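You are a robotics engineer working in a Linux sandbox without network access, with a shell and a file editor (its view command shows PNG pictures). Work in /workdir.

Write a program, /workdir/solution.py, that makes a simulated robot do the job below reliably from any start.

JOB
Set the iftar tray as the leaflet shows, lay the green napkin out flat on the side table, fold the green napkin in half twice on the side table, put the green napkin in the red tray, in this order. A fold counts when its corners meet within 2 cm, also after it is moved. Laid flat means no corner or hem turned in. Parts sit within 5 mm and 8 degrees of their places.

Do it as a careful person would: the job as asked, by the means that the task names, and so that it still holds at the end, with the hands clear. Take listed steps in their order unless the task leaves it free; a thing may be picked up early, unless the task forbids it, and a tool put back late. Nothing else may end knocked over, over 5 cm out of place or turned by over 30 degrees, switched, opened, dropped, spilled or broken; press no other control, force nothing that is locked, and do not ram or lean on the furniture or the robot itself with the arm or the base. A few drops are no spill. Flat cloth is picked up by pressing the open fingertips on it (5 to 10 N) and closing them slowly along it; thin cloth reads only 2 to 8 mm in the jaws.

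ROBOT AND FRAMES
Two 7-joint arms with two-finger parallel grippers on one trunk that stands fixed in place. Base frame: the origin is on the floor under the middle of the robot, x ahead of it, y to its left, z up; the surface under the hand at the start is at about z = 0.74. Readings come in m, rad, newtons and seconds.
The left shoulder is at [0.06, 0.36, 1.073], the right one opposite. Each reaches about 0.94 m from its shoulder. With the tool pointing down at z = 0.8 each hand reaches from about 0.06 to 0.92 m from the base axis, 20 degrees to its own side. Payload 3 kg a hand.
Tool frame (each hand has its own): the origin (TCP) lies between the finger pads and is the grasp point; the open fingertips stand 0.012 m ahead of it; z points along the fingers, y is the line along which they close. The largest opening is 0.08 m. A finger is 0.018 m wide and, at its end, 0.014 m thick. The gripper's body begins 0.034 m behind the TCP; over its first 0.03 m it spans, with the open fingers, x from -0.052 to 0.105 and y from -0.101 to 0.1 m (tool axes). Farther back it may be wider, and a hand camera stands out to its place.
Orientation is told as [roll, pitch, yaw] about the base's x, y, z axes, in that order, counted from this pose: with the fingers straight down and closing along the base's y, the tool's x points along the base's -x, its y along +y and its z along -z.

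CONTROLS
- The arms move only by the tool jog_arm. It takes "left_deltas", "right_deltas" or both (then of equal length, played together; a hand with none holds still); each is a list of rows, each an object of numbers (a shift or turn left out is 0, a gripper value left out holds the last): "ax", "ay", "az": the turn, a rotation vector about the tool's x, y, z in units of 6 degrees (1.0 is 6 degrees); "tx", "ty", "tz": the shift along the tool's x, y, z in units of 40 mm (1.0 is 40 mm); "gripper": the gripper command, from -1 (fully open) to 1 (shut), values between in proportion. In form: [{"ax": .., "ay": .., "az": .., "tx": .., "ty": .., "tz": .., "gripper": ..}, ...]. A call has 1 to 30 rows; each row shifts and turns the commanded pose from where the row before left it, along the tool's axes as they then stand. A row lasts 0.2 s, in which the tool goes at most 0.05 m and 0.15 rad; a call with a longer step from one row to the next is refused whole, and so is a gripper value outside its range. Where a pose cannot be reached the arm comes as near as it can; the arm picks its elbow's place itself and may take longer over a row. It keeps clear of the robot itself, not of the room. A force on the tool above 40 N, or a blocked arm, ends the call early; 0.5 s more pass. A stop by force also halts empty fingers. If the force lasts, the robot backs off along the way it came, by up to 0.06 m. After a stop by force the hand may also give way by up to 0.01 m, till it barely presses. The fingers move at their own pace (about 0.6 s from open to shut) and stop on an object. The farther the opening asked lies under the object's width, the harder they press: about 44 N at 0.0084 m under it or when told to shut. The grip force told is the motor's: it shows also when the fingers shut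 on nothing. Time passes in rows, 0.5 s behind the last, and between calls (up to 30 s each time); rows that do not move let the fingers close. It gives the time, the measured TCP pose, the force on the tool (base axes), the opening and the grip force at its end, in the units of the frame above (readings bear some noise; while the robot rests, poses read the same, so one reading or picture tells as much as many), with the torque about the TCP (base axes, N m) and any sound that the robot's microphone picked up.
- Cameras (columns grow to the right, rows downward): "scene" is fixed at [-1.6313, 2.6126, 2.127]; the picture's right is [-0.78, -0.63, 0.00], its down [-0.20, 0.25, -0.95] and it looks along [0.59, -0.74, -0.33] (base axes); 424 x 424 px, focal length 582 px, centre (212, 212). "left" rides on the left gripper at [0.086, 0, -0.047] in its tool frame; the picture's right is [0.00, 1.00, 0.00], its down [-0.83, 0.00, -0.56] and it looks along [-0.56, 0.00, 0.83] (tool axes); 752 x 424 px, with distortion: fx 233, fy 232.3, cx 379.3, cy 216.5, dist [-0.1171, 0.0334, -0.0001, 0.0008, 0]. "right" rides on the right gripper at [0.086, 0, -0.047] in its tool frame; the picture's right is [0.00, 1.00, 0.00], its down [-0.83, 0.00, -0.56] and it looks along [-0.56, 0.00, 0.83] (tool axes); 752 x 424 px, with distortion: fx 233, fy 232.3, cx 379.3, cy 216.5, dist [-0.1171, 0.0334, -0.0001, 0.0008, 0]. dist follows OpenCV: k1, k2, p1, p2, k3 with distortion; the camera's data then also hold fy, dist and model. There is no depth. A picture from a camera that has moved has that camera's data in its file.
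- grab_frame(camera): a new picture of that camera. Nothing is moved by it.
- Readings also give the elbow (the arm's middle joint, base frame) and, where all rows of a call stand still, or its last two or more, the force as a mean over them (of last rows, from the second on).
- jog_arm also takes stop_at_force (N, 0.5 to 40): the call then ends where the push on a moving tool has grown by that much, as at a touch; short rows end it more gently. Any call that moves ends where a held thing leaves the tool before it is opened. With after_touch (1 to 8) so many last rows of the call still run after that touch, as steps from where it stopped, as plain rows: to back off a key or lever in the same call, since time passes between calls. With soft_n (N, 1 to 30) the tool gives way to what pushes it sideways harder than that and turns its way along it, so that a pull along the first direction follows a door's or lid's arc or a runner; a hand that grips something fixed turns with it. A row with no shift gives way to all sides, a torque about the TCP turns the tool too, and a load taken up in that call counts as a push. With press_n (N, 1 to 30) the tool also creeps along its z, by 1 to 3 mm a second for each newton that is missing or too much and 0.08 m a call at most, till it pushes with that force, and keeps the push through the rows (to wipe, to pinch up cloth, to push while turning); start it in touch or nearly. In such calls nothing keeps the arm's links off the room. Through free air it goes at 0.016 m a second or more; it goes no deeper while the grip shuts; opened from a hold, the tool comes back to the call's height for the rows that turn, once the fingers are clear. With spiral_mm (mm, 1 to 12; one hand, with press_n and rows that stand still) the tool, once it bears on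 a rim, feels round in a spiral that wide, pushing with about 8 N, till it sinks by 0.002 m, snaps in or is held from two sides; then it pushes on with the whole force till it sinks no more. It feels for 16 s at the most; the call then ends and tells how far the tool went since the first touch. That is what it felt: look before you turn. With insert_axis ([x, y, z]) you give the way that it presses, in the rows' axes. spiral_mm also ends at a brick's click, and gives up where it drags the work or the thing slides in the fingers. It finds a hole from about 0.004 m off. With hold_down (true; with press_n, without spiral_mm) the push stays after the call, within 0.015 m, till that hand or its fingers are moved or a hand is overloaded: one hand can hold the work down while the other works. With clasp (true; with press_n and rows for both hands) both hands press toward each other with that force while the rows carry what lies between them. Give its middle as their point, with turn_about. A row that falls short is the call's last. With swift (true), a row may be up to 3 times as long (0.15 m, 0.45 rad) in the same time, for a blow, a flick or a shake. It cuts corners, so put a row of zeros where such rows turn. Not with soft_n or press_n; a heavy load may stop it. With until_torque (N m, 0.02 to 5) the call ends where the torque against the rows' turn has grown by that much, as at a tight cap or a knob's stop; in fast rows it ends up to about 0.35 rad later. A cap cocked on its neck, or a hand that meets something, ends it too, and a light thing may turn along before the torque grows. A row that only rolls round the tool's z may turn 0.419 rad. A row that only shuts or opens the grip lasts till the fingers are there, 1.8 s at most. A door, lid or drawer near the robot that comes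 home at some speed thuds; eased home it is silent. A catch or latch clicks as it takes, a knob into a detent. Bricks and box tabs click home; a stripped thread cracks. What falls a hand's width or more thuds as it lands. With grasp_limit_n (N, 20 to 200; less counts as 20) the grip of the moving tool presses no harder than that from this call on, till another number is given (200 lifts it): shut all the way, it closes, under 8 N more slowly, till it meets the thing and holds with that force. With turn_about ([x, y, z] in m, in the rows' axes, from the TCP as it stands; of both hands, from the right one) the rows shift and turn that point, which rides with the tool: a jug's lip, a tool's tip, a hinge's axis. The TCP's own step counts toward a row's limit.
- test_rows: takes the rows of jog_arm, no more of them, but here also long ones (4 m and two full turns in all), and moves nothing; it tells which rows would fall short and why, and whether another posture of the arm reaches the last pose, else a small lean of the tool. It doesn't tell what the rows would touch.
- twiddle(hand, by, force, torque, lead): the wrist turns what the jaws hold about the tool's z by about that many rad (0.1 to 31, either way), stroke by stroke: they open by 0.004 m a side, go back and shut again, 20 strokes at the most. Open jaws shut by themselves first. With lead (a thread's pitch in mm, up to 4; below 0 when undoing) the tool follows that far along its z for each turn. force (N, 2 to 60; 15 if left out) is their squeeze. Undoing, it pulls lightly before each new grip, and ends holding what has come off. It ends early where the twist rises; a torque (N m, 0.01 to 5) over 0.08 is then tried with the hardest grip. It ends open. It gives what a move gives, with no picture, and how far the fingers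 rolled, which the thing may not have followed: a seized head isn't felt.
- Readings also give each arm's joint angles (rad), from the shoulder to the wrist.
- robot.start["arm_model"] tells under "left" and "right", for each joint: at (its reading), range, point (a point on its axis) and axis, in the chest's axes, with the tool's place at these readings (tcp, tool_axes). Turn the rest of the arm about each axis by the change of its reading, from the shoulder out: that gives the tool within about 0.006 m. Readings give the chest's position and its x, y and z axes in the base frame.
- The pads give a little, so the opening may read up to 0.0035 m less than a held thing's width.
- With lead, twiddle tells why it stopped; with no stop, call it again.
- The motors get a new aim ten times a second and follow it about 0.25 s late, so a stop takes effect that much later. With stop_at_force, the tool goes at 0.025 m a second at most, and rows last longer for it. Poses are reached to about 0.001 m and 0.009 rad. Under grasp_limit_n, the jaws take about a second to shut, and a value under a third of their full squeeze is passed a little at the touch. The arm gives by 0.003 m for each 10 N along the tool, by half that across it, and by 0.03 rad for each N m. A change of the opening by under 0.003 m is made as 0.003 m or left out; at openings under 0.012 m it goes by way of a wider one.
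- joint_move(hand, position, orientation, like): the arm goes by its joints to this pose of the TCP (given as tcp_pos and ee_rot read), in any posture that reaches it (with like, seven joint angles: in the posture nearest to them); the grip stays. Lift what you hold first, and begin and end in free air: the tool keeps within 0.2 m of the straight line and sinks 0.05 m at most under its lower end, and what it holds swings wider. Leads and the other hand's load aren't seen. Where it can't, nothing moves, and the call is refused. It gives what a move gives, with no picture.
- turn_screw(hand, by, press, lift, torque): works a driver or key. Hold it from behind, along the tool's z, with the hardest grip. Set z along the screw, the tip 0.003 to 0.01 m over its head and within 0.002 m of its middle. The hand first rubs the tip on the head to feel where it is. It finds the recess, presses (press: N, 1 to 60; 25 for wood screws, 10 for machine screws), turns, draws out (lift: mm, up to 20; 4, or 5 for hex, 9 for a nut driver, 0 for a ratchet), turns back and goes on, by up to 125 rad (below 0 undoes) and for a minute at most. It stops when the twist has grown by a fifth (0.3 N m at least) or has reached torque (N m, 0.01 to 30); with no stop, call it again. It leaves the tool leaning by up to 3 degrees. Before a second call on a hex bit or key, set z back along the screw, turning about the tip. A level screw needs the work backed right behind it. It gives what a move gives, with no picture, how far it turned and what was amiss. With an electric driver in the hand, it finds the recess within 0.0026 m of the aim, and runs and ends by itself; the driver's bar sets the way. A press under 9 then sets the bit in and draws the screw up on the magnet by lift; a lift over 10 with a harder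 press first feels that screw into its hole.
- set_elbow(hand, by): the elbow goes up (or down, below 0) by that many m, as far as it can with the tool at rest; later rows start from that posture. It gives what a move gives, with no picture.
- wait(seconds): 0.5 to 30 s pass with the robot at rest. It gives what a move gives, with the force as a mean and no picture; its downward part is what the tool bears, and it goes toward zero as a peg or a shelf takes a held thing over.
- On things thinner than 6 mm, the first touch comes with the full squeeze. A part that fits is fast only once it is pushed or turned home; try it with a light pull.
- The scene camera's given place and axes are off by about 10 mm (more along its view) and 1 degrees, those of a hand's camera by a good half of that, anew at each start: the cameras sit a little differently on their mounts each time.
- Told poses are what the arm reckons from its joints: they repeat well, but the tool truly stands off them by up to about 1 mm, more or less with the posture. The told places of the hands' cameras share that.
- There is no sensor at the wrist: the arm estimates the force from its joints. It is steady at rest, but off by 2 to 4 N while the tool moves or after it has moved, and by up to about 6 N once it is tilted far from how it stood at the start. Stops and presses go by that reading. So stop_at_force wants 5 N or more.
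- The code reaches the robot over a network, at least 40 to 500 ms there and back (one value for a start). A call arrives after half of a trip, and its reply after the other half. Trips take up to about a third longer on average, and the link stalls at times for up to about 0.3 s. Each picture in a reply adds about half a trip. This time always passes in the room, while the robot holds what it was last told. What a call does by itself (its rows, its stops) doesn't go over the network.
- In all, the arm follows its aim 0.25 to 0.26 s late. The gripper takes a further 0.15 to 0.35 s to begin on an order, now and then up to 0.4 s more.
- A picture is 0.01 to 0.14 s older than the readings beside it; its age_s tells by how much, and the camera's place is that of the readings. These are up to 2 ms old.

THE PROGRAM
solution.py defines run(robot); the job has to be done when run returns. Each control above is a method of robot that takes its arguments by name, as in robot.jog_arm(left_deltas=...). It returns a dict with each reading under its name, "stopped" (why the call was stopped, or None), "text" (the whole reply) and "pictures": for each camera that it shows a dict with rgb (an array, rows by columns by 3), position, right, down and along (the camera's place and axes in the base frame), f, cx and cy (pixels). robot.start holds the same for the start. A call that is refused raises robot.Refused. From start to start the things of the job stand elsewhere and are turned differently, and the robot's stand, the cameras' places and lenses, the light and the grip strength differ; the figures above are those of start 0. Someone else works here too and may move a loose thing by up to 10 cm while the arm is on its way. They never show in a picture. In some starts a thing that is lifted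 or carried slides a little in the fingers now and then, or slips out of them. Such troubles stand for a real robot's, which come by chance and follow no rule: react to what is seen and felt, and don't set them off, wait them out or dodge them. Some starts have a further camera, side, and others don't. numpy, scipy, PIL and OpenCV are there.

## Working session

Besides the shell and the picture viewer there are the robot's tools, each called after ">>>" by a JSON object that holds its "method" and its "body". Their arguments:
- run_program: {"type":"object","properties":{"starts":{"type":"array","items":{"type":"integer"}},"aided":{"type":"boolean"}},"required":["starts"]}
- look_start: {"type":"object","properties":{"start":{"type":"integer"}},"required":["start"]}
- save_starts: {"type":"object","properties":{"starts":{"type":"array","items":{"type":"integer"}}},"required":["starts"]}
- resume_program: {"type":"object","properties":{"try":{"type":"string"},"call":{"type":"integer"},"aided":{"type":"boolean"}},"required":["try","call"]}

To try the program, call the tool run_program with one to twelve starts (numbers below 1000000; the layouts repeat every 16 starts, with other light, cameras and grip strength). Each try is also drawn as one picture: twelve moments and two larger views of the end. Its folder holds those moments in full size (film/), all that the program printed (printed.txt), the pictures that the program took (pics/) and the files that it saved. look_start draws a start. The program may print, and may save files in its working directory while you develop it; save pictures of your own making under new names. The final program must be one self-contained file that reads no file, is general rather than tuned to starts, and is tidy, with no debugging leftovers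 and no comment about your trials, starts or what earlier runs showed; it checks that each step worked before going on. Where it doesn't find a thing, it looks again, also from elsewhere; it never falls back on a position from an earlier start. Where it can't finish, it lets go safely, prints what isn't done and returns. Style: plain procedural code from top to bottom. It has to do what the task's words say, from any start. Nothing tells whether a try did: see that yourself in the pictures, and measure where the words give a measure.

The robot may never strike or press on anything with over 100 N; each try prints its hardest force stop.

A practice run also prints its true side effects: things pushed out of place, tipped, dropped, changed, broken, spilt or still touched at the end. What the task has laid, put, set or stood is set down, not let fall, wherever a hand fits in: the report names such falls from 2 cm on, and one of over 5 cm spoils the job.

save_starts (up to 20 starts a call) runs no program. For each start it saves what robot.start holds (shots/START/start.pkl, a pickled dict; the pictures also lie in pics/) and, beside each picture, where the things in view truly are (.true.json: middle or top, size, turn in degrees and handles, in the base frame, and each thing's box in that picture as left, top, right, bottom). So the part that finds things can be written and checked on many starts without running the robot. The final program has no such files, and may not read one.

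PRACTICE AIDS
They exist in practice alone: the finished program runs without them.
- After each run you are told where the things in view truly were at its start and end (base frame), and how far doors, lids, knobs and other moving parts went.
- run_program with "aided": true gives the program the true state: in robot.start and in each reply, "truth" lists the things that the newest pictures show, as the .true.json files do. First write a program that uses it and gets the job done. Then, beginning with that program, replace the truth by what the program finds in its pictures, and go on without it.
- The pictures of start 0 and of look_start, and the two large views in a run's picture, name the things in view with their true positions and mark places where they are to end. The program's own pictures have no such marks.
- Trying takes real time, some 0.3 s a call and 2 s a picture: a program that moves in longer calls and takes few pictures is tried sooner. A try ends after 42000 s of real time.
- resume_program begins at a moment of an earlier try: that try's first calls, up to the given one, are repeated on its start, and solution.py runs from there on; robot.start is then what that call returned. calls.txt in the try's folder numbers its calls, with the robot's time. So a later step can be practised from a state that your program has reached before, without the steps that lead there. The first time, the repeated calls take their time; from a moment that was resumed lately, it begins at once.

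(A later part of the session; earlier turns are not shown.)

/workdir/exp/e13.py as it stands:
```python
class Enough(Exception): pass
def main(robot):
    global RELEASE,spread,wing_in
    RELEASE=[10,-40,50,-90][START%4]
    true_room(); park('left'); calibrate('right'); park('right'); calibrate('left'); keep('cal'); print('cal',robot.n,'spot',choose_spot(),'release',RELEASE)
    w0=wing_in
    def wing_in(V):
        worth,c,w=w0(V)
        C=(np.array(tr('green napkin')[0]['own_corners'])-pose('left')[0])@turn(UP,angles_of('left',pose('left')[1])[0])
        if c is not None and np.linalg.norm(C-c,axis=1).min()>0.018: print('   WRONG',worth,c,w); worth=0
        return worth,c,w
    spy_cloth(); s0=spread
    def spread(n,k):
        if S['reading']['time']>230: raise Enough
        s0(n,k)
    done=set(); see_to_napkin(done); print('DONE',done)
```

View /workdir/v/a.png

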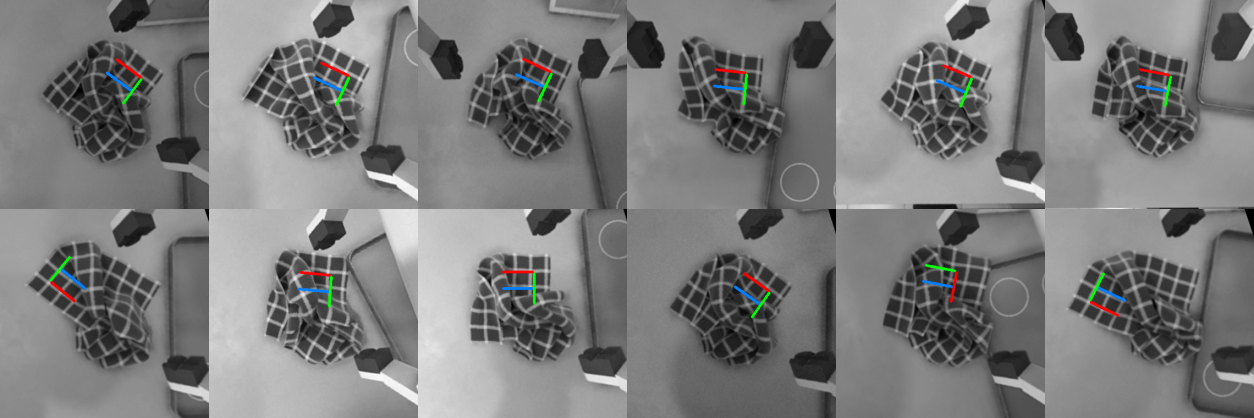

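```bash
cd /workdir && wc -l src/*.py exp/common.py exp/e13.py && cat src/a_motion.py src/b_camera.py
```

```text
  164 src/a_motion.py
   91 src/b_camera.py
  118 src/c_tray.py
  188 src/d_room.py
  242 src/e_parts.py
   93 src/h_napkin.py
  123 src/i_air.py
  319 src/j_cloth.py
   77 exp/common.py
   16 exp/e13.py
 1431 total
import itertools

import cv2
import numpy as np
from scipy import ndimage
from scipy.optimize import least_squares
from scipy.spatial.transform import Rotation

HANDS = ("left", "right")
UP = np.array([0.0, 0.0, 1.0])
TOOL_DOWN = np.diag([-1.0, 1.0, -1.0])
TIP = 0.012           # fingertips ahead of the TCP
MAX_GAP = 0.08
TABLE_Z = 0.74

# What the program knows: the robot, its last readings, and all that it has measured.
S = {}


def require(condition, trouble):
    """Break off the step in hand unless the condition holds."""
    if not condition:
        raise RuntimeError(trouble)


# ---------------------------------------------------------------- geometry

def unit(v):
    return np.asarray(v, float) / max(np.linalg.norm(v), 1e-12)


def wrap(angle, period=360.0):
    return (angle + period / 2) % period - period / 2


def heading(v):
    return np.degrees(np.arctan2(v[1], v[0]))


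def direction(degrees):
    return np.array([np.cos(np.radians(degrees)), np.sin(np.radians(degrees))])


def left_of(way):
    return np.array([-way[1], way[0]])


def at(xy, z):
    return np.array([xy[0], xy[1], z], float)


def turn(axis, degrees):
    return Rotation.from_rotvec(unit(axis) * np.radians(degrees)).as_matrix()


def attitude(yaw, pitch=0.0, roll=0.0):
    """Tool axes. At yaw 0 the camera looks along +x; a positive pitch lifts it."""
    return Rotation.from_euler("xyz", [roll, pitch, yaw], degrees=True).as_matrix() @ TOOL_DOWN


# ---------------------------------------------------------------- moving

def pose(hand):
    reading = S["reading"]
    axes = Rotation.from_euler("xyz", reading[hand + "_ee_rot"]).as_matrix() @ TOOL_DOWN
    return np.array(reading[hand + "_tcp_pos"]), axes


def gap(hand):
    return S["reading"][hand + "_finger_gap"]


def force(hand):
    return np.array(S["reading"][hand + "_wrist_force"])


def grip_value(opening):
    return float(np.clip(1 - 2 * opening / MAX_GAP, -1, 1))


def jog(rows, **options):
    S["reading"] = S["robot"].jog_arm(**{hand + "_deltas": r for hand, r in rows.items()}, **options)
    return S["reading"]["stopped"]


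def angles_of(hand, axes):
    """The tool's yaw, counted within the span of this hand's wrist, and its lean about the base's x and y."""
    hinge = np.cross(-UP, axes[:, 2])
    lean = unit(hinge) * np.degrees(np.arctan2(np.linalg.norm(hinge), -axes[2, 2]))
    yaw = heading(Rotation.from_rotvec(-lean, degrees=True).apply(-axes[:, 0]))
    middle = np.interp(np.linalg.norm(lean), [45, 90], [70, 15]) * (1 if hand == "right" else -1)
    return np.array([middle + wrap(yaw - middle), lean[0], lean[1]])


def axes_of(angles):
    return Rotation.from_rotvec([angles[1], angles[2], 0], degrees=True).as_matrix() @ attitude(angles[0])


def row_between(a, b):
    shift = a[1].T @ (b[0] - a[0]) / 0.04
    twist = Rotation.from_matrix(a[1].T @ b[1]).as_rotvec(degrees=True) / 6
    return dict(zip(("tx", "ty", "tz", "ax", "ay", "az"), map(float, (*shift, *twist))))


def rows_along(paths, step, swing=7.5):
    """Rows that lead each hand through its poses, the hands keeping pace."""
    last = {hand: pose(hand) for hand in paths}
    rows = {hand: [] for hand in paths}
    for goals in zip(*paths.values()):
        legs = {hand: (last[hand][0], np.asarray(goal[0]) - last[hand][0], angles_of(hand, last[hand][1]),
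                       angles_of(hand, goal[1]) - angles_of(hand, last[hand][1]))
                for hand, goal in zip(paths, goals)}
        count = max(max(np.linalg.norm(leg[1]) / step, (abs(leg[3][0]) + np.hypot(*leg[3][1:])) / swing) for leg in legs.values())
        count = max(1, int(np.ceil(count)))
        for hand, (place, shift, angles, change) in legs.items():
            for part in np.arange(1, count + 1) / count:
                here = place + part * shift, axes_of(angles + part * change)
                rows[hand].append(row_between(last[hand], here))
                last[hand] = here
    return rows


def over_table(place, axes):
    """Whether fingertips, hand, camera and wrist all stay over the table in this pose."""
    hand = np.array([[0, 0, TIP - 0.002], [0.105, 0, -0.034], [-0.052, 0, -0.034], [0, 0.102, -0.034], [0, -0.102, -0.034]])
    return min((hand @ axes[2]).min(), -0.21 * axes[2, 2] - 0.11) + place[2] > TABLE_Z


def feasible(paths):
    """Whether the hands stay over the table on these paths, and the arms reach all of them."""
    if not all(over_table(*goal) for path in paths.values() for goal in path):
        return False
    for coarseness in itertools.count(1):
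        rows = rows_along(paths, 0.045 * coarseness, 7.5 * coarseness)
        if len(next(iter(rows.values()))) <= 30:
            return "every row is in reach" in S["robot"].test_rows(**{hand + "_deltas": r for hand, r in rows.items()})["text"]


def follow(paths, step=0.045, opening=None, **options):
    """Lead each hand through the poses in paths[hand], and check that it got to the last."""
    rows = rows_along(paths, step)
    count = len(next(iter(rows.values())))
    require(feasible(paths), "a pose is out of reach")
    if opening is not None:
        for r in rows.values():
            r[0]["gripper"] = grip_value(opening)
    for first in range(0, count, 30):
        stopped = jog({hand: r[first:first + 30] for hand, r in rows.items()}, **options)
        require(not stopped, f"a move was stopped ({stopped})")
    require(all(np.linalg.norm(pose(hand)[0] - path[-1][0]) < 0.012 for hand, path in paths.items()), "a move fell short")


def follow_together(steps, **options):
    """The same for a list of steps, each with a pose for every hand that moves."""
    follow({hand: [poses[hand] for poses in steps] for hand in steps[0]}, **options)


def move(hand, place, axes=None, **options):
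    follow({hand: [(np.asarray(place, float), pose(hand)[1] if axes is None else axes)]}, **options)


def set_fingers(hand, opening, **options):
    jog({hand: [{"gripper": grip_value(opening)}]}, **options)
    return gap(hand)


# ---------------------------------------------------------------- cameras

# A hand's camera in its tool frame, as built; the true mount is measured at each start.
CAMERA_PLACE = np.array([0.086, 0.0, -0.047])
CAMERA_AXES = np.array([[0.0, 1.0, 0.0], [-0.827, 0.0, -0.5622], [-0.5622, 0.0, 0.827]]).T


def look(hand):
    """A new picture of this hand's camera, with the pose and opening that the hand had."""
    picture = S["robot"].grab_frame(camera=hand)["pictures"][hand]
    return dict(picture, hand=hand, tool=pose(hand), gap=gap(hand))


def camera_pose(view):
    """Place and axes (right, down, along) of a view's camera, with its mount corrected."""
    mount = S["mount"][view["hand"]]
    place, axes = view["tool"]
    return place + axes @ (CAMERA_PLACE + CAMERA_AXES @ mount[:3]), axes @ CAMERA_AXES @ cv2.Rodrigues(mount[3:])[0]


def project(view, points):
    """Pixels of base-frame points; those that the lens cannot see land far outside the picture."""
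    place, axes = camera_pose(view)
    local = (np.asarray(points) - place) @ axes
    depth = np.maximum(local[..., 2], 1e-6)
    x, y = np.clip(local[..., 0] / depth, -3, 3), np.clip(local[..., 1] / depth, -3, 3)
    k1, k2, p1, p2, k3 = view["dist"]
    r2 = x * x + y * y
    radial = 1 + r2 * (k1 + r2 * (k2 + r2 * k3))
    return np.stack([view["f"] * (x * radial + 2 * p1 * x * y + p2 * (r2 + 2 * x * x)) + view["cx"] - 0.5,
                     view["fy"] * (y * radial + 2 * p2 * x * y + p1 * (r2 + 2 * y * y)) + view["cy"] - 0.5], -1)


def rays(view, pixels):
    """The camera's place and the unit directions in which it sees the pixels."""
    place, axes = camera_pose(view)
    lens = np.array([[view["f"], 0, view["cx"] - 0.5], [0, view["fy"], view["cy"] - 0.5], [0, 0, 1]])
    flat = cv2.undistortPointsIter(np.array(pixels, float).reshape(-1, 1, 2), lens, np.array(view["dist"], float),
                                   None, None, (cv2.TERM_CRITERIA_COUNT, 25, 0))[:, 0]
    ways = np.column_stack([flat, np.ones(len(flat))]) @ axes.T
    return place, ways / np.linalg.norm(ways, axis=1, keepdims=True)


def on_plane(view, pixels, z):
    place, ways = rays(view, pixels)
    return place[:2] + ways[:, :2] * ((z - place[2]) / np.minimum(ways[:, 2], -1e-3))[:, None]


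def sample(image, pixels):
    pixels = np.asarray(pixels, np.float32)
    return cv2.remap(image, pixels[..., 0], pixels[..., 1], cv2.INTER_LINEAR)


def box_corners(xs, ys, zs):
    return np.array([[x, y, z] for x in xs for y in ys for z in zs])


def clear_pixels(view):
    """1 where the picture shows the room, 0 where the hand's own fingers and body may hide it."""
    if "clear" not in view:
        clear = np.zeros(view["rgb"].shape[:2], np.uint8)
        clear[2:-2, 2:-2] = 1
        place, axes = view["tool"]
        half = view["gap"] / 2
        parts = [box_corners([0.0, 0.035], np.linspace(-0.1, 0.1, 9), [-0.032, -0.06])]
        for side in (-1, 1):
            pad = box_corners([-0.011, 0.011], side * (half + np.array([-0.003, 0.017])), [-0.012, 0.014])
            root = box_corners([-0.013, 0.013], side * (half + np.array([-0.003, 0.031])), [-0.03, -0.06])
            parts += [pad, np.vstack([pad[::2], root])]
        for part in parts:
            cv2.fillConvexPoly(clear, cv2.convexHull(project(view, place + part @ axes.T).astype(np.int32)), 0)
        view["clear"] = clear
    return view["clear"]


def plan_grid(low, high, cell):
    """The xy of every cell of a plan; rows run along x, columns along y."""
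    return np.stack(np.meshgrid(np.arange(low[0], high[0], cell), np.arange(low[1], high[1], cell), indexing="ij"), -1)


def raised(xy, z):
    xy = np.asarray(xy, float)
    return np.concatenate([xy, np.full(xy.shape[:-1] + (1,), z)], -1)


def plan_of(view, grid, z):
    """The view as seen from straight above at height z, and where it is valid."""
    pixels = project(view, raised(grid, z))
    return sample(view["rgb"], pixels).astype(np.float32), sample(clear_pixels(view), pixels) > 0
```

```bash
cd /workdir && cat src/j_cloth.py
```

```text
# ---------------------------------------------------------------- handling cloth

PINCH_GAP = 0.04
PINCH_Z = TABLE_Z + TIP + 0.005
TOWARD_ROBOT = direction(180)
FIRST_FOLD = direction(135)
# Ways of drawing hanging cloth down onto the table: distance still to go, height, and the hands' roll.
FLAT_LAY = ((0.29, 0.32, 20), (0.25, 0.28, 20), (0.12, 0.13, 20), (0.03, 0.045, 20), (0.0, 0.03, 20))
HALF_LAY = ((0.175, 0.18, 25), (0.165, 0.165, 30), (0.13, 0.135, 30), (0.075, 0.11, 30), (0.03, 0.07, 30), (0.0, 0.029, 30))
QUARTER_LAY = HALF_LAY[:4] + ((0.03, 0.07, 18), (0.0, 0.026, 5))


def holds_cloth(hand):
    return 0.0011 < gap(hand) < 0.012


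def shut_on_cloth(hand):
    jog({hand: [{"gripper": grip_value(0.022)}, {"gripper": 1.0}, {}]}, grasp_limit_n=200)
    return holds_cloth(hand)


def pinch(poses):
    """Press the open fingertips on the cloth, close them along it and lift a little."""
    for hand, (place, axes) in poses.items():
        travel(hand, (place + 0.05 * UP, axes), 0.86, PINCH_GAP)
    follow({hand: [(place + rise * UP, axes) for rise in (0.012, 0.005, 0.0)] for hand, (place, axes) in poses.items()}, step=0.015)
    closing = [{"gripper": grip_value(opening)} for opening in (0.033, 0.026, 0.019, 0.012, 0.0)]
    jog({hand: [{}] * 4 + closing + [{}] for hand in poses}, press_n=7, grasp_limit_n=200)
    follow({hand: [(place + 0.02 * UP, axes)] for hand, (place, axes) in poses.items()}, step=0.007)
    require(all(holds_cloth(hand) for hand in poses), "the pinch took no cloth")


def rolled(axes, way, roll):
    """The axes with the wrist leaned along way."""
    return turn(np.cross(UP, at(way, 0)), roll) @ axes


def pair(middle, way, span, z, pitches, roll=0.0):
    """Poses of both hands, facing each other span apart on a line across way."""
    return {hand: (at(middle - side * left_of(way) * span / 2, z), rolled(attitude(heading(way) + 90 * side, pitch), way, roll))
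            for hand, side, pitch in zip(HANDS, (1, -1), pitches)}


def laying(end, way, span, pitches, profile):
    return [pair(end - back * way, way, span, TABLE_Z + height, pitches, roll) for back, height, roll in profile]


def flat_laying(spot, span=0.267):
    return laying(spot + 0.105 * TOWARD_ROBOT, TOWARD_ROBOT, span, (-25, -20), FLAT_LAY)


def half_laying(spot):
    return laying(spot + 0.065 * FIRST_FOLD, FIRST_FOLD, 0.24, (0, 0), HALF_LAY)


def quarter_laying(spot, span=0.124):
    return laying(spot + [-0.04, -0.03], TOWARD_ROBOT, span, (-16, -8), QUARTER_LAY)


def free_around(points):
    """How far these places on the table keep from its edges and from what stands on it."""
    front, left = S["table"]
    taken = np.vstack([S["obstacles"][name][::5, :2] for name in ("tray", "leaflet")])
    return min(points[:, 0].min() - front, left - points[:, 1].max(), np.linalg.norm(points[:, None] - taken, axis=2).min())


def choose_spot():
    """The place beside the tray that leaves the spread napkin and both arms the most room."""
    covered = np.vstack([plan_grid([-0.16, -0.16], [0.161, 0.161], 0.04).reshape(-1, 2), [[0.19, 0.03], [-0.03, -0.175]]])

    def room(spot):
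        steps = flat_laying(spot) + half_laying(spot) + quarter_laying(spot) + [pair(spot, FIRST_FOLD, 0.12, 0.85, (-16, -8))]
        reach = min(reach_margin(hand, *poses[hand]) for poses in steps for hand in HANDS)
        return min(free_around(spot + covered), reach + 0.015, 0.04) + 0.1 * reach

    return max(plan_grid([0.38, S["tray"][1] + 0.26], [0.58, S["tray"][1] + 0.46], 0.0125).reshape(-1, 2), key=room)


def let_go(hands, opening, shift):
    """Open the fingers a little, draw them off the cloth by shift[hand], and rise."""
    jog({hand: [{"gripper": grip_value(opening)}] for hand in hands})
    follow({hand: [(pose(hand)[0] + at(shift[hand], rise), pose(hand)[1]) for rise in (0.03, 0.05, 0.14)] for hand in hands}, step=0.025)


# ---------------------------------------------------------------- spreading the napkin

HANGING = np.array([0.5, 0.18])       # where both hands can work on the napkin in the air
HANGING_Z = 1.36


def grips_on(napkin):
    """Poses in which the right hand can pinch the napkin near a corner, with both fingertips well on the cloth."""
    for corner, diagonal in corners_of(napkin):
        for (along, inward), side in itertools.product(((0.06, 0.03), (0.06, 0.06), (0.09, 0.03), (0.09, 0.06)), (1, -1)):
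            hem, across = direction(diagonal - 45 * side), direction(diagonal + 45 * side)
            xy = corner + (along - 0.003) * hem + (inward - 0.003) * across
            tips = xy + np.outer([-0.027, 0.027], hem)
            if min(depth_in(napkin, tip) for tip in tips) > 0.014 and free_around(tips) > 0.025 and not over_tray(xy):
                poses = ((at(xy, PINCH_Z), attitude(heading(across) + more, pitch)) for pitch in (0, -12, 12, -22, 22) for more in (0, 180))
                yield from itertools.islice((p for p in poses if reach_margin("right", *p) > 0.005 and clearance(*p, PINCH_GAP) > 0.008), 1)


def over_tray(xy):
    return (np.abs(within(S["tray"], xy)) < TRAY_HALF).all()


def lift_napkin(napkin, skip):
    """Pinch the napkin with the right hand and hold it high."""
    grips = list(itertools.islice(grips_on(napkin), 6))
    require(grips, "there is no room to pinch the napkin")
    place, axes = grips[skip % len(grips)]
    park("left")
    pinch({"right": (place, axes)})
    clear = place[:2] + 0.4 * (napkin["middle"] - place[:2])
    follow({"right": [in_reach("right", at(clear, 0.95), axes), in_reach("right", at(clear, 1.15), attitude(60, -30)),
                      (at(HANGING, 1.28), attitude(60, -45)), (at(HANGING, 1.55), attitude(60, -70))]})
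    require(holds_cloth("right"), "the napkin slipped out")


def fingers_up(twist, pitch=-160):
    return axes_of([twist, *angles_of("left", attitude(-110, pitch))[1:]])


def take_lowest_corner():
    """Take the hanging napkin's lowest corner with the left hand, and let it hang from that."""
    beside, below = at(HANGING + [0.06, 0.2], 1.2), at(HANGING + [0.05, 0.045], 1.165)
    follow({"left": [(beside + [-0.05, 0.1, 0], attitude(-110, -50)), (beside, attitude(-110, -100))]}, opening=MAX_GAP)
    views = [look("left")]
    for twist in (-170, -110, -50, 10):
        move("left", below + 0.07 * at(unit(fingers_up(twist)[:2, 0]), 0), fingers_up(twist))
        views.append(look("left"))
    found = lowest_tip(views, pose("right")[0] + [0.02, 0.02, 0])
    require(found and found[0][2] < 1.3, "no corner of the napkin hangs free")
    tip, way, plane = found
    twist = min(range(-140, 40, 3), key=lambda a: abs(fingers_up(a)[:2, 1] @ direction(plane)))
    follow({"left": [(tip - 0.045 * UP, fingers_up(twist)), (tip + 0.02 * way, fingers_up(twist))]}, step=0.03)
    require(shut_on_cloth("left"), "the left hand missed the corner")
    level = pose("right")[1]
    follow({"left": [(at(HANGING + [0, 0.12], 1.27), fingers_up(twist, -90)), (at(HANGING + [0, 0.12], 1.33), attitude(RELEASE))],
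            "right": [(at(HANGING - [0, 0.06], 1.43), level), (at(HANGING - [0, 0.13], 1.33), level)]}, step=0.03)
    set_fingers("right", MAX_GAP)
    follow({"right": [(at(HANGING - [0, 0.3], 1.33), level), (at(HANGING + [0.03, -0.25], 1.1), attitude(100, -60)), WATCHING]})


RELEASE = 10
WATCHING = at(HANGING + [0.03, -0.2], 1.12), attitude(100, -65)


def turn_and_watch(yaws):
    """Turn the hanging napkin before the right camera. Gives the views as if the camera had gone round it."""
    views = []
    for yaw in yaws:
        follow({"left": [(at(HANGING, HANGING_Z), attitude(yaw))] * (3 if views else 10)})
        view = look("right")
        clear_pixels(view)
        back = turn(UP, -angles_of("left", pose("left")[1])[0])
        views.append(dict(view, tool=(back @ (view["tool"][0] - pose("left")[0]), back @ view["tool"][1])))
    return views


def take_side_corner():
    """Take a corner next to the one that the left hand holds with the right hand."""
    for _ in range(2):
        worth, corner, wing = wing_in(turn_and_watch(range(-205, 71, 25)))
        if worth < 0.8:
            continue
        curl = -np.sign(left_of(wing) @ corner[:2])
        twist = curl * (180 - heading(wing)) % 360
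        if not 10 < twist < 160:
            continue
        yaw = -80 + curl * (twist - 10)
        follow({"left": [(at(HANGING, HANGING_Z), attitude(yaw))] * 8})
        place = pose("left")[0] + turn(UP, yaw) @ (corner + 0.015 * wing - 0.016 * unit(corner))
        axes = attitude(100, -100)
        move("right", place - 0.08 * at(direction(100), 0), axes, opening=0.05)
        move("right", place, axes, step=0.02)
        if shut_on_cloth("right"):
            return
        follow({"right": [(place - 0.08 * at(direction(100), 0), axes), WATCHING]}, opening=MAX_GAP)
    require(False, "no side corner of the napkin could be taken")


def lay_flat(spot):
    """Stretch the hem between the two hands, and draw the napkin down onto the table behind it."""
    (top, axes), low = pose("left"), pose("right")[0]
    span, yaw = np.linalg.norm(top - low), angles_of("left", axes)[0]
    steps = []
    for part in np.linspace(0, 1, 7)[1:]:
        middle = (1 - part) * (top + low) / 2 + part * np.array([0.54, spot[1], 1.14])
        half = unit((1 - part) * unit(top - low) + [0, part, 0]) * span / 2
        steps.append({"left": (middle + half, axes_of([yaw + part * (-90 - yaw), -25 * part, 0])),
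                      "right": (middle - half, attitude(100 - 10 * part, -100 + 80 * part))})
    follow_together(steps)
    require(all(holds_cloth(hand) for hand in HANDS), "a corner slipped out")
    follow_together(flat_laying(spot, span), step=0.025)
    let_go(HANDS, 0.06, {"left": [-0.015, 0.025], "right": [-0.015, -0.025]})


def trail_down(hand, spot):
    """Lay the napkin that hangs from this hand on the table, its lowest corner trailing, and let it go."""
    axes = attitude(-60 if hand == "left" else 60)
    way = direction(200)
    end = spot + 0.13 * way
    if pose(hand)[0][2] > 0.95:
        profile = ((0.3, 1.17), (0.3, 1.12), (0.16, 0.92), (0.04, 0.79), (0.0, 0.768))
        follow({hand: [in_reach(hand, at(end - back * way, z), axes) for back, z in profile]}, step=0.04)
    else:
        move(hand, at(pose(hand)[0], 0.775), step=0.025)
    let_go([hand], 0.06, {hand: 0.015 * way})


def spread(napkin, skip):
    lift_napkin(napkin, skip)
    take_lowest_corner()
    take_side_corner()
    lay_flat(choose_spot())


# ---------------------------------------------------------------- folding the napkin, and putting it in the tray

def fold_once(napkin):
    """Pinch the middle line, lift it till both halves hang together, and lay them down."""
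    edge, way, width = edge_toward(napkin, direction(170))
    middle = edge - way * width / 2
    pinch(pair(middle, way, 0.24, PINCH_Z, (0, 0)))
    follow_together([pair(middle, way, 0.24, 0.92, (0, 0), 15)] + half_laying(choose_spot()), step=0.022)
    let_go(HANDS, 0.02, dict.fromkeys(HANDS, 0.025 * FIRST_FOLD))


def fold_again(napkin):
    """Lifting the middle of the folded edge raises a ridge in both layers; the other hand takes its open end."""
    edge, outward, width = edge_toward(napkin, FIRST_FOLD)
    way, span = left_of(outward), width - 0.0345
    middle = edge - outward * (0.0095 + span / 2)
    pinch({"left": pair(middle, way, span, PINCH_Z, (-16, -22))["left"]})
    move("left", *pair(middle, way, span, 0.79, (-16, -22))["left"], step=0.015)
    travel("right", pair(middle, way, span, 0.82, (-16, -22))["right"], 0.86, 0.05)
    move("right", *pair(middle, way, span, 0.76, (-16, -22))["right"], step=0.015)
    require(shut_on_cloth("right"), "the right hand missed the ridge")
    lifting = [pair(middle, way, span + 0.003, z, (-16, -8), roll) for z, roll in ((0.8, 0), (0.92, 15))]
    follow_together(lifting + quarter_laying(choose_spot(), span + 0.003), step=0.022)
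    let_go(HANDS, 0.02, dict.fromkeys(HANDS, 0.004 * TOWARD_ROBOT))


def way_into_tray():
    """Pitch, way and poses with which the right hand draws the folded napkin over the rim into the tray's free end."""
    way = min((direction(S["tray"][2] + more) for more in (0, 90, 180)), key=lambda w: w[1])
    profile = ((-0.17, 0.78), (-0.14, 0.805), (-0.08, 0.805), (-0.03, 0.785), (0.0, 0.78), (0.04, 0.775), (0.064, 0.774))
    options = []
    for pitch, aside, roll in itertools.product((0, 12, 22, -10, -18), (0, 0.012, -0.012), (25, 0, -15)):
        middle = placed(S["tray"], FREE_END - [0, 0.006]) + aside * left_of(way)
        axes = attitude(heading(way) - 90, pitch)
        path = [(at(middle + along * way, z), rolled(axes, way, roll * (along > 0.05))) for along, z in profile]
        room = min(min(clearance(*p, 0.02), reach_margin("right", *p) + 0.015, 0.015) for p in path)
        options.append((room - 0.0001 * abs(pitch) - 0.3 * abs(aside) + 0.0001 * roll, pitch, way, path))
    return max(options, key=lambda option: option[0])[1:]


def draw_into_tray(napkin):
    """Take the standing edge of the second fold and draw the napkin along, so that its corners stay on each other."""
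    edge, outward, _ = edge_toward(napkin, TOWARD_ROBOT)
    pitch, way, path = way_into_tray()
    xy, axes = edge - 0.01 * outward, attitude(heading(outward) - 90, pitch)
    park("left")
    travel("right", (at(xy, 0.8), axes), 0.88, PINCH_GAP)
    move("right", at(xy, 0.761), axes, step=0.015)
    require(shut_on_cloth("right"), "the right hand missed the folded edge")
    follow({"right": [(at(xy, 0.775), axes)] + path}, step=0.02)
    let_go(["right"], 0.02, {"right": 0.04 * (path[-1][1][:2, 2] @ -way) * way})


def free_the_hands():
    """After a step on the napkin broke off: put down what is held, and take both hands away."""
    holding = [hand for hand in HANDS if holds_cloth(hand)]
    if len(holding) == 2 and pose("left")[0][2] < 0.95:
        follow({hand: [(at(pose(hand)[0], 0.78), pose(hand)[1])] for hand in HANDS}, step=0.025)
        let_go(HANDS, 0.05, dict.fromkeys(HANDS, [0, 0]))
        holding = []
    for hand in HANDS[::-1]:
        if hand not in holding[:1]:
            if pose(hand)[0][2] < 0.765:
                move(hand, at(pose(hand)[0], 0.77), step=0.015)
            set_fingers(hand, 0.06)
            move(hand, pose(hand)[0] - 0.05 * pose(hand)[1][:, 2])
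            park(hand)
    for hand in holding[:1]:
        trail_down(hand, choose_spot())
        park(hand)


def see_to_napkin(done):
    """Look at the napkin and do what comes next with it, till it lies folded in the tray."""
    middle, heaps = choose_spot(), 0
    for _ in range(16):
        try:
            park("right")
            napkin = see_napkin("left", middle)
            middle = napkin["middle"]
            if "half" in done and lies_as(napkin, 0.156, 0.156, 0.016):
                done.add("folded")
                if (np.abs(within(S["tray"], napkin["outline"])) < TRAY_HALF).all():
                    done.add("in tray")
                    return
                draw_into_tray(napkin)
            elif "flat" in done and lies_as(napkin, NAPKIN + 0.002, 0.153, 0.016):
                done.add("half")
                fold_again(napkin)
            elif lies_as(napkin, NAPKIN + 0.002, NAPKIN + 0.002, 0.012):
                done.add("flat")
                fold_once(napkin)
            else:
                done.discard("folded")
                heaps += 1
                spread(napkin, heaps - 1)
        except RuntimeError as trouble:
            print(f"With the napkin: {trouble}.")
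            free_the_hands()
```

```bash
cd /workdir && cat src/h_napkin.py src/i_air.py
```

```text
# ---------------------------------------------------------------- seeing the napkin

NAPKIN = 0.30
CLOTH_CELL = 0.001


def napkin_in(view, middle, z=TABLE_Z + 0.002):
    """The napkin's outline (counter-clockwise from above) and the plan it was taken from, or None."""
    grid = plan_grid(middle - 0.36, middle + 0.36, CLOTH_CELL)
    rgb, valid = plan_of(view, grid, z)
    red, green, blue = np.moveaxis(cv2.GaussianBlur(rgb, (0, 0), 0.8), -1, 0)
    greenness = (green - red) / (green + 15)
    plain = np.median(greenness[valid & (np.abs(greenness) < 0.2)])
    mask = ((greenness > plain + 0.12) & (green > blue) & valid).astype(np.uint8)
    mask &= cv2.dilate(cv2.erode((greenness > plain + 0.22).astype(np.uint8), np.ones((5, 5))), np.ones((41, 41)))
    mask = cv2.morphologyEx(mask, cv2.MORPH_OPEN, np.ones((3, 3)))
    mask = cv2.morphologyEx(mask, cv2.MORPH_CLOSE, cv2.getStructuringElement(cv2.MORPH_ELLIPSE, (21, 21)))
    contour = max(cv2.findContours(mask, cv2.RETR_EXTERNAL, cv2.CHAIN_APPROX_NONE)[0], key=cv2.contourArea, default=None)
    if contour is None or cv2.contourArea(contour) * CLOTH_CELL ** 2 < 0.004:
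        return None
    filled = cv2.fillPoly(np.zeros_like(mask), [contour], 1)
    outline = grid[contour[:, 0, 1], contour[:, 0, 0]]
    if cv2.contourArea(outline.astype(np.float32), oriented=True) < 0:
        outline = outline[::-1]
    hidden = cv2.erode(valid.astype(np.uint8), np.ones((7, 7)), borderValue=0) == 0
    return {"outline": outline, "middle": grid[filled > 0].mean(0), "area": filled.sum() * CLOTH_CELL ** 2,
            "whole": not (hidden & (filled > 0)).any(), "origin": grid[0, 0], "light": np.log(rgb[..., 0] + 20)}


def weave_at(napkin, xy):
    """The checked pattern round xy as a complex number: its clearness, and four times its heading."""
    cells = (xy + plan_grid([-0.02, -0.02], [0.02, 0.02], CLOTH_CELL) - napkin["origin"]) / CLOTH_CELL
    light = cv2.GaussianBlur(sample(napkin["light"], cells[..., ::-1]), (0, 0), 1.2)
    slope = np.gradient(light, axis=0) + 1j * np.gradient(light, axis=1)
    return (np.abs(slope) ** 2 * np.exp(4j * np.angle(slope))).sum() / ((np.abs(slope) ** 2).sum() + 1e-9)


def depth_in(napkin, xy):
    """How far xy lies inside the outline."""
    return cv2.pointPolygonTest(napkin["outline"].astype(np.float32), tuple(map(float, xy)), True)


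def corners_of(napkin):
    """Tips of the outline, those most like a flat corner first, each with the heading of its diagonal."""
    outline, tips = napkin["outline"], []
    for i in range(0, len(outline), 2):
        sides = unit(outline[(i + 40) % len(outline)] - outline[i]), unit(outline[i - 40] - outline[i])
        inward = left_of(unit(sides[0] - sides[1]))
        if inward @ sides[0] > 0.3:
            weave = -weave_at(napkin, outline[i] + 0.04 * inward) * np.exp(-4j * np.radians(heading(inward)))
            tips.append((inward @ sides[0], weave, outline[i], heading(inward) + np.angle(weave, deg=True) / 4))
    tips = [tip for tip in tips if all(tip[0] >= other[0] or np.linalg.norm(tip[2] - other[2]) > 0.03 for other in tips)]
    return [tip[2:] for tip in sorted(tips, key=lambda tip: abs(tip[0] - 0.7) - tip[1].real)]


def rectangle_of(napkin):
    """The least rectangle round the outline: its frame, its sides, and how far the outline stays from its corners."""
    centre, sides, angle = cv2.minAreaRect((napkin["outline"] / CLOTH_CELL).astype(np.float32))
    frame, sides = np.r_[np.array(centre) * CLOTH_CELL, angle], np.array(sides) * CLOTH_CELL
    if sides[0] < sides[1]:
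        frame[2], sides = angle - 90, sides[::-1]
    corners = placed(frame, np.array([[1, 1], [-1, 1], [-1, -1], [1, -1]]) * sides / 2)
    return frame, sides, np.linalg.norm(napkin["outline"][:, None] - corners, axis=2).min(0)


def lies_as(napkin, length, width, slack):
    """Whether the napkin fills a rectangle of these sides right into its corners."""
    _, sides, missing = rectangle_of(napkin)
    return np.abs(sides - [length, width]).max() < slack and missing.max() < slack + 0.003 and napkin["area"] > 0.9 * length * width


def edge_toward(napkin, way):
    """The middle of the napkin's side that faces this way, its outward direction, and how far off the other side is."""
    frame, sides, _ = rectangle_of(napkin)
    quarter = round((heading(way) - frame[2]) / 90)
    outward = direction(frame[2] + 90 * quarter)
    return frame[:2] + outward * sides[quarter % 2] / 2, outward, sides[quarter % 2]


def see_napkin(hand, middle, z=TABLE_Z + 0.002):
    """Look down on the napkin, from new places until it is wholly in the picture."""
    napkin, axes = None, attitude(-90 if hand == "left" else 90, 18)
    for aside in ([0, 0], [0, 0.15], [0.15, 0], [-0.15, 0], [0, -0.15], [0, -0.3]):
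        spot = napkin["middle"] if napkin else middle + aside
        camera = at(np.clip(spot, [0.36, -1], [0.62, 1]) + 0.04 * axes[:2, 0], 1.1)
        travel(hand, in_reach(hand, camera - axes @ CAMERA_PLACE, axes), 0.9)
        napkin = napkin_in(look(hand), spot, z)
        if napkin and napkin["whole"]:
            break
    require(napkin, "the napkin is not to be seen")
    return napkin


# ---------------------------------------------------------------- seeing the hanging napkin

CHECK = 0.029         # from stripe to stripe of the napkin's pattern; a stripe runs along each hem


def cloth_pixels(view):
    """1 where the picture shows the napkin."""
    if "cloth" not in view:
        red, green, blue = np.moveaxis(cv2.GaussianBlur(view["rgb"].astype(np.float32), (0, 0), 0.8), -1, 0)
        greenness = (green - red) / (green + 15)
        plain = np.median(greenness[np.abs(greenness) < 0.15])
        mask = ((greenness > plain + 0.14) & (green > 1.08 * blue)).astype(np.uint8)
        mask = cv2.morphologyEx(mask, cv2.MORPH_OPEN, np.ones((2, 2)))
        mask = cv2.morphologyEx(mask, cv2.MORPH_CLOSE, cv2.getStructuringElement(cv2.MORPH_ELLIPSE, (21, 21)))
        view["cloth"] = cv2.fillPoly(mask, cv2.findContours(mask, cv2.RETR_EXTERNAL, cv2.CHAIN_APPROX_SIMPLE)[0], 1)
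        view["paleness"] = -greenness
        view["off_cloth"] = ndimage.distance_transform_edt(1 - view["cloth"]).astype(np.float32) * clear_pixels(view)
    return view["cloth"]


def off_cloth(views, points):
    """How far each point lies outside the napkin's outline in the view that shows it farthest out, in metres."""
    points = np.asarray(points)
    rows = np.resize(points.reshape(-1, 3), (points.size // 3000 + 1, 1000, 3))
    farthest = 0
    for view in views:
        cloth_pixels(view)
        depth = (rows - camera_pose(view)[0]) @ camera_pose(view)[1][:, 2]
        farthest = np.maximum(farthest, sample(view["off_cloth"], project(view, rows)) * depth / view["f"])
    return farthest.ravel()[:points.size // 3].reshape(points.shape[:-1])


def hull_of(views, low, high, cell):
    """The points of a box that no view shows to be free of cloth."""
    points = np.stack(np.meshgrid(*(np.arange(a, b, cell) for a, b in zip(low, high)), indexing="ij"), -1).reshape(-1, 3)
    for view in views:
        points = points[off_cloth([view], points) < 0.004] if len(points) else points
    shown = sum(sample(cloth_pixels(view), project(view, points[:32000, None]))[:, 0] for view in views) if len(points) else 0
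    return points[:32000][shown > len(views) / 2].reshape(-1, 3)


def wing_axes(places):
    """Corners under a hand at the origin, with the ways up their hems and along their wings.

    A place is x, y, the distance from the hand, the wing's heading, and the hem's slant within the wing."""
    corners = np.column_stack([places[:, :2], -np.sqrt(places[:, 2] ** 2 - (places[:, :2] ** 2).sum(1))])
    wings = raised(direction(places[:, 3]).T, 0)
    ups = -corners / places[:, 2:3] + places[:, 4:5] * wings
    ups /= np.linalg.norm(ups, axis=1, keepdims=True)
    wings -= ups * (wings * ups).sum(1, keepdims=True)
    return corners, ups, wings / np.linalg.norm(wings, axis=1, keepdims=True)


def corner_match(views, places):
    """How well the views show at each place both sets of stripes, ending as they do at a corner."""
    corners, ups, wings = wing_axes(places)
    up, along = 0.005 + CHECK / 4 * np.arange(-4, 10), 0.005 + CHECK / 4 * np.arange(-4, 7)
    points = corners[:, None, None] + up[:, None, None] * ups[:, None, None] + along[:, None] * wings[:, None, None]
    stripes = np.array([3.0, -1, -1, -1] * 3)
    match = 0
    for view in views:
        pixels = project(view, points.reshape(len(places), -1, 3))
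        pale = sample(view["paleness"], pixels).reshape(points.shape[:3])
        spread = pale[:, 4:, 4:].std((1, 2)) + 0.02
        fit = 1
        for rows in (pale, pale.swapaxes(1, 2)):
            pattern = stripes[:rows.shape[1] - 4] - stripes[:rows.shape[1] - 4].mean()
            strength = pattern @ rows[:, 4:] / (len(pattern) * pattern.std())
            fit = fit * np.maximum(strength[:, 5:8].mean(1) - np.maximum(strength[:, :3].mean(1), 0), 0) / spread
        match = match + fit
    return match


def wing_in(views):
    """The freest side corner of a napkin that hangs by a corner from the origin: worth, place and way along its wing."""
    def outside(places, up, along):
        corners, ups, wings = wing_axes(places)
        return off_cloth(views, corners + up * ups + along * wings)

    def worth(places):
        free = np.minimum(outside(places, 0.02, -0.012), outside(places, -0.012, 0.005))
        edged = np.clip(free / 0.01, 0, 1) * (outside(places, 0.012, 0.012) < 0.005)
        return edged * corner_match(views, places)

    across = np.arange(-0.12, 0.12, 0.004)
    places = np.stack(np.meshgrid(across, across, 0.25, np.arange(0, 360, 15.0), 0), -1).reshape(-1, 5)
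    places = places[outside(places, 0.005, 0.008) < 0.005]
    places = places[(outside(places, 0.005, 0.04) < 0.008) & (outside(places, 0.01, -0.012) > 0.003)]
    places = np.vstack([places + [0, 0, more, 0, 0] for more in np.arange(0, 0.05, 0.004)])
    places = places[(outside(places, 0.012, 0.012) < 0.005) & (outside(places, -0.012, 0.005) > 0.002)][:30000]
    if not len(places):
        return 0.0, None, None
    chance = np.random.default_rng(0)
    for keep, scatter in ((200, 1.0), (60, 0.7), (20, 0.4)):
        places = places[np.argsort(-worth(places))[:keep]]
        steps = chance.normal(size=(25 * len(places), 5)) * [0.0025, 0.0025, 0.0025, 8, 0.08]
        places = np.vstack([places, np.repeat(places, 25, 0) + scatter * steps])
    best = places[[worth(places).argmax()]]
    corners, _, wings = wing_axes(best)
    return worth(best)[0], corners[0], wings[0]


def lowest_tip(views, top):
    """The lowest corner of the napkin that hangs from top, the way from it into the cloth and its plane's heading, or None."""
    hull = hull_of(views, top - [0.15, 0.15, 0.46], top + [0.15, 0.15, -0.12], 0.006)
    if len(hull) < 50:
        return None
    tip = hull[hull[:, 2] < hull[:, 2].min() + 0.01].mean(0)
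    for _ in range(2):
        way = unit(hull[np.linalg.norm(hull - tip, axis=1) < 0.06].mean(0) - tip)
        ends = []
        for view in views:
            here, beyond = project(view, [tip, tip - 0.01 * way])
            pixels = np.argwhere(cloth_pixels(view))[:, ::-1] - here
            ends.append(here + pixels[(pixels @ unit(beyond - here) - 0.6 * np.linalg.norm(pixels, axis=1)).argmax()])
        tip = least_squares(lambda p: np.ravel([project(view, p) for view in views]) - np.ravel(ends), tip, loss="cauchy", f_scale=4).x
    section = hull[np.abs(np.linalg.norm(hull - tip, axis=1) - 0.04) < 0.008]
    if len(section) < 5:
        return None
    way = unit(section.mean(0) - tip)
    return tip - 0.006 * way, way, heading(np.linalg.eigh(np.cov(section[:, :2].T))[1][:, 1])
```

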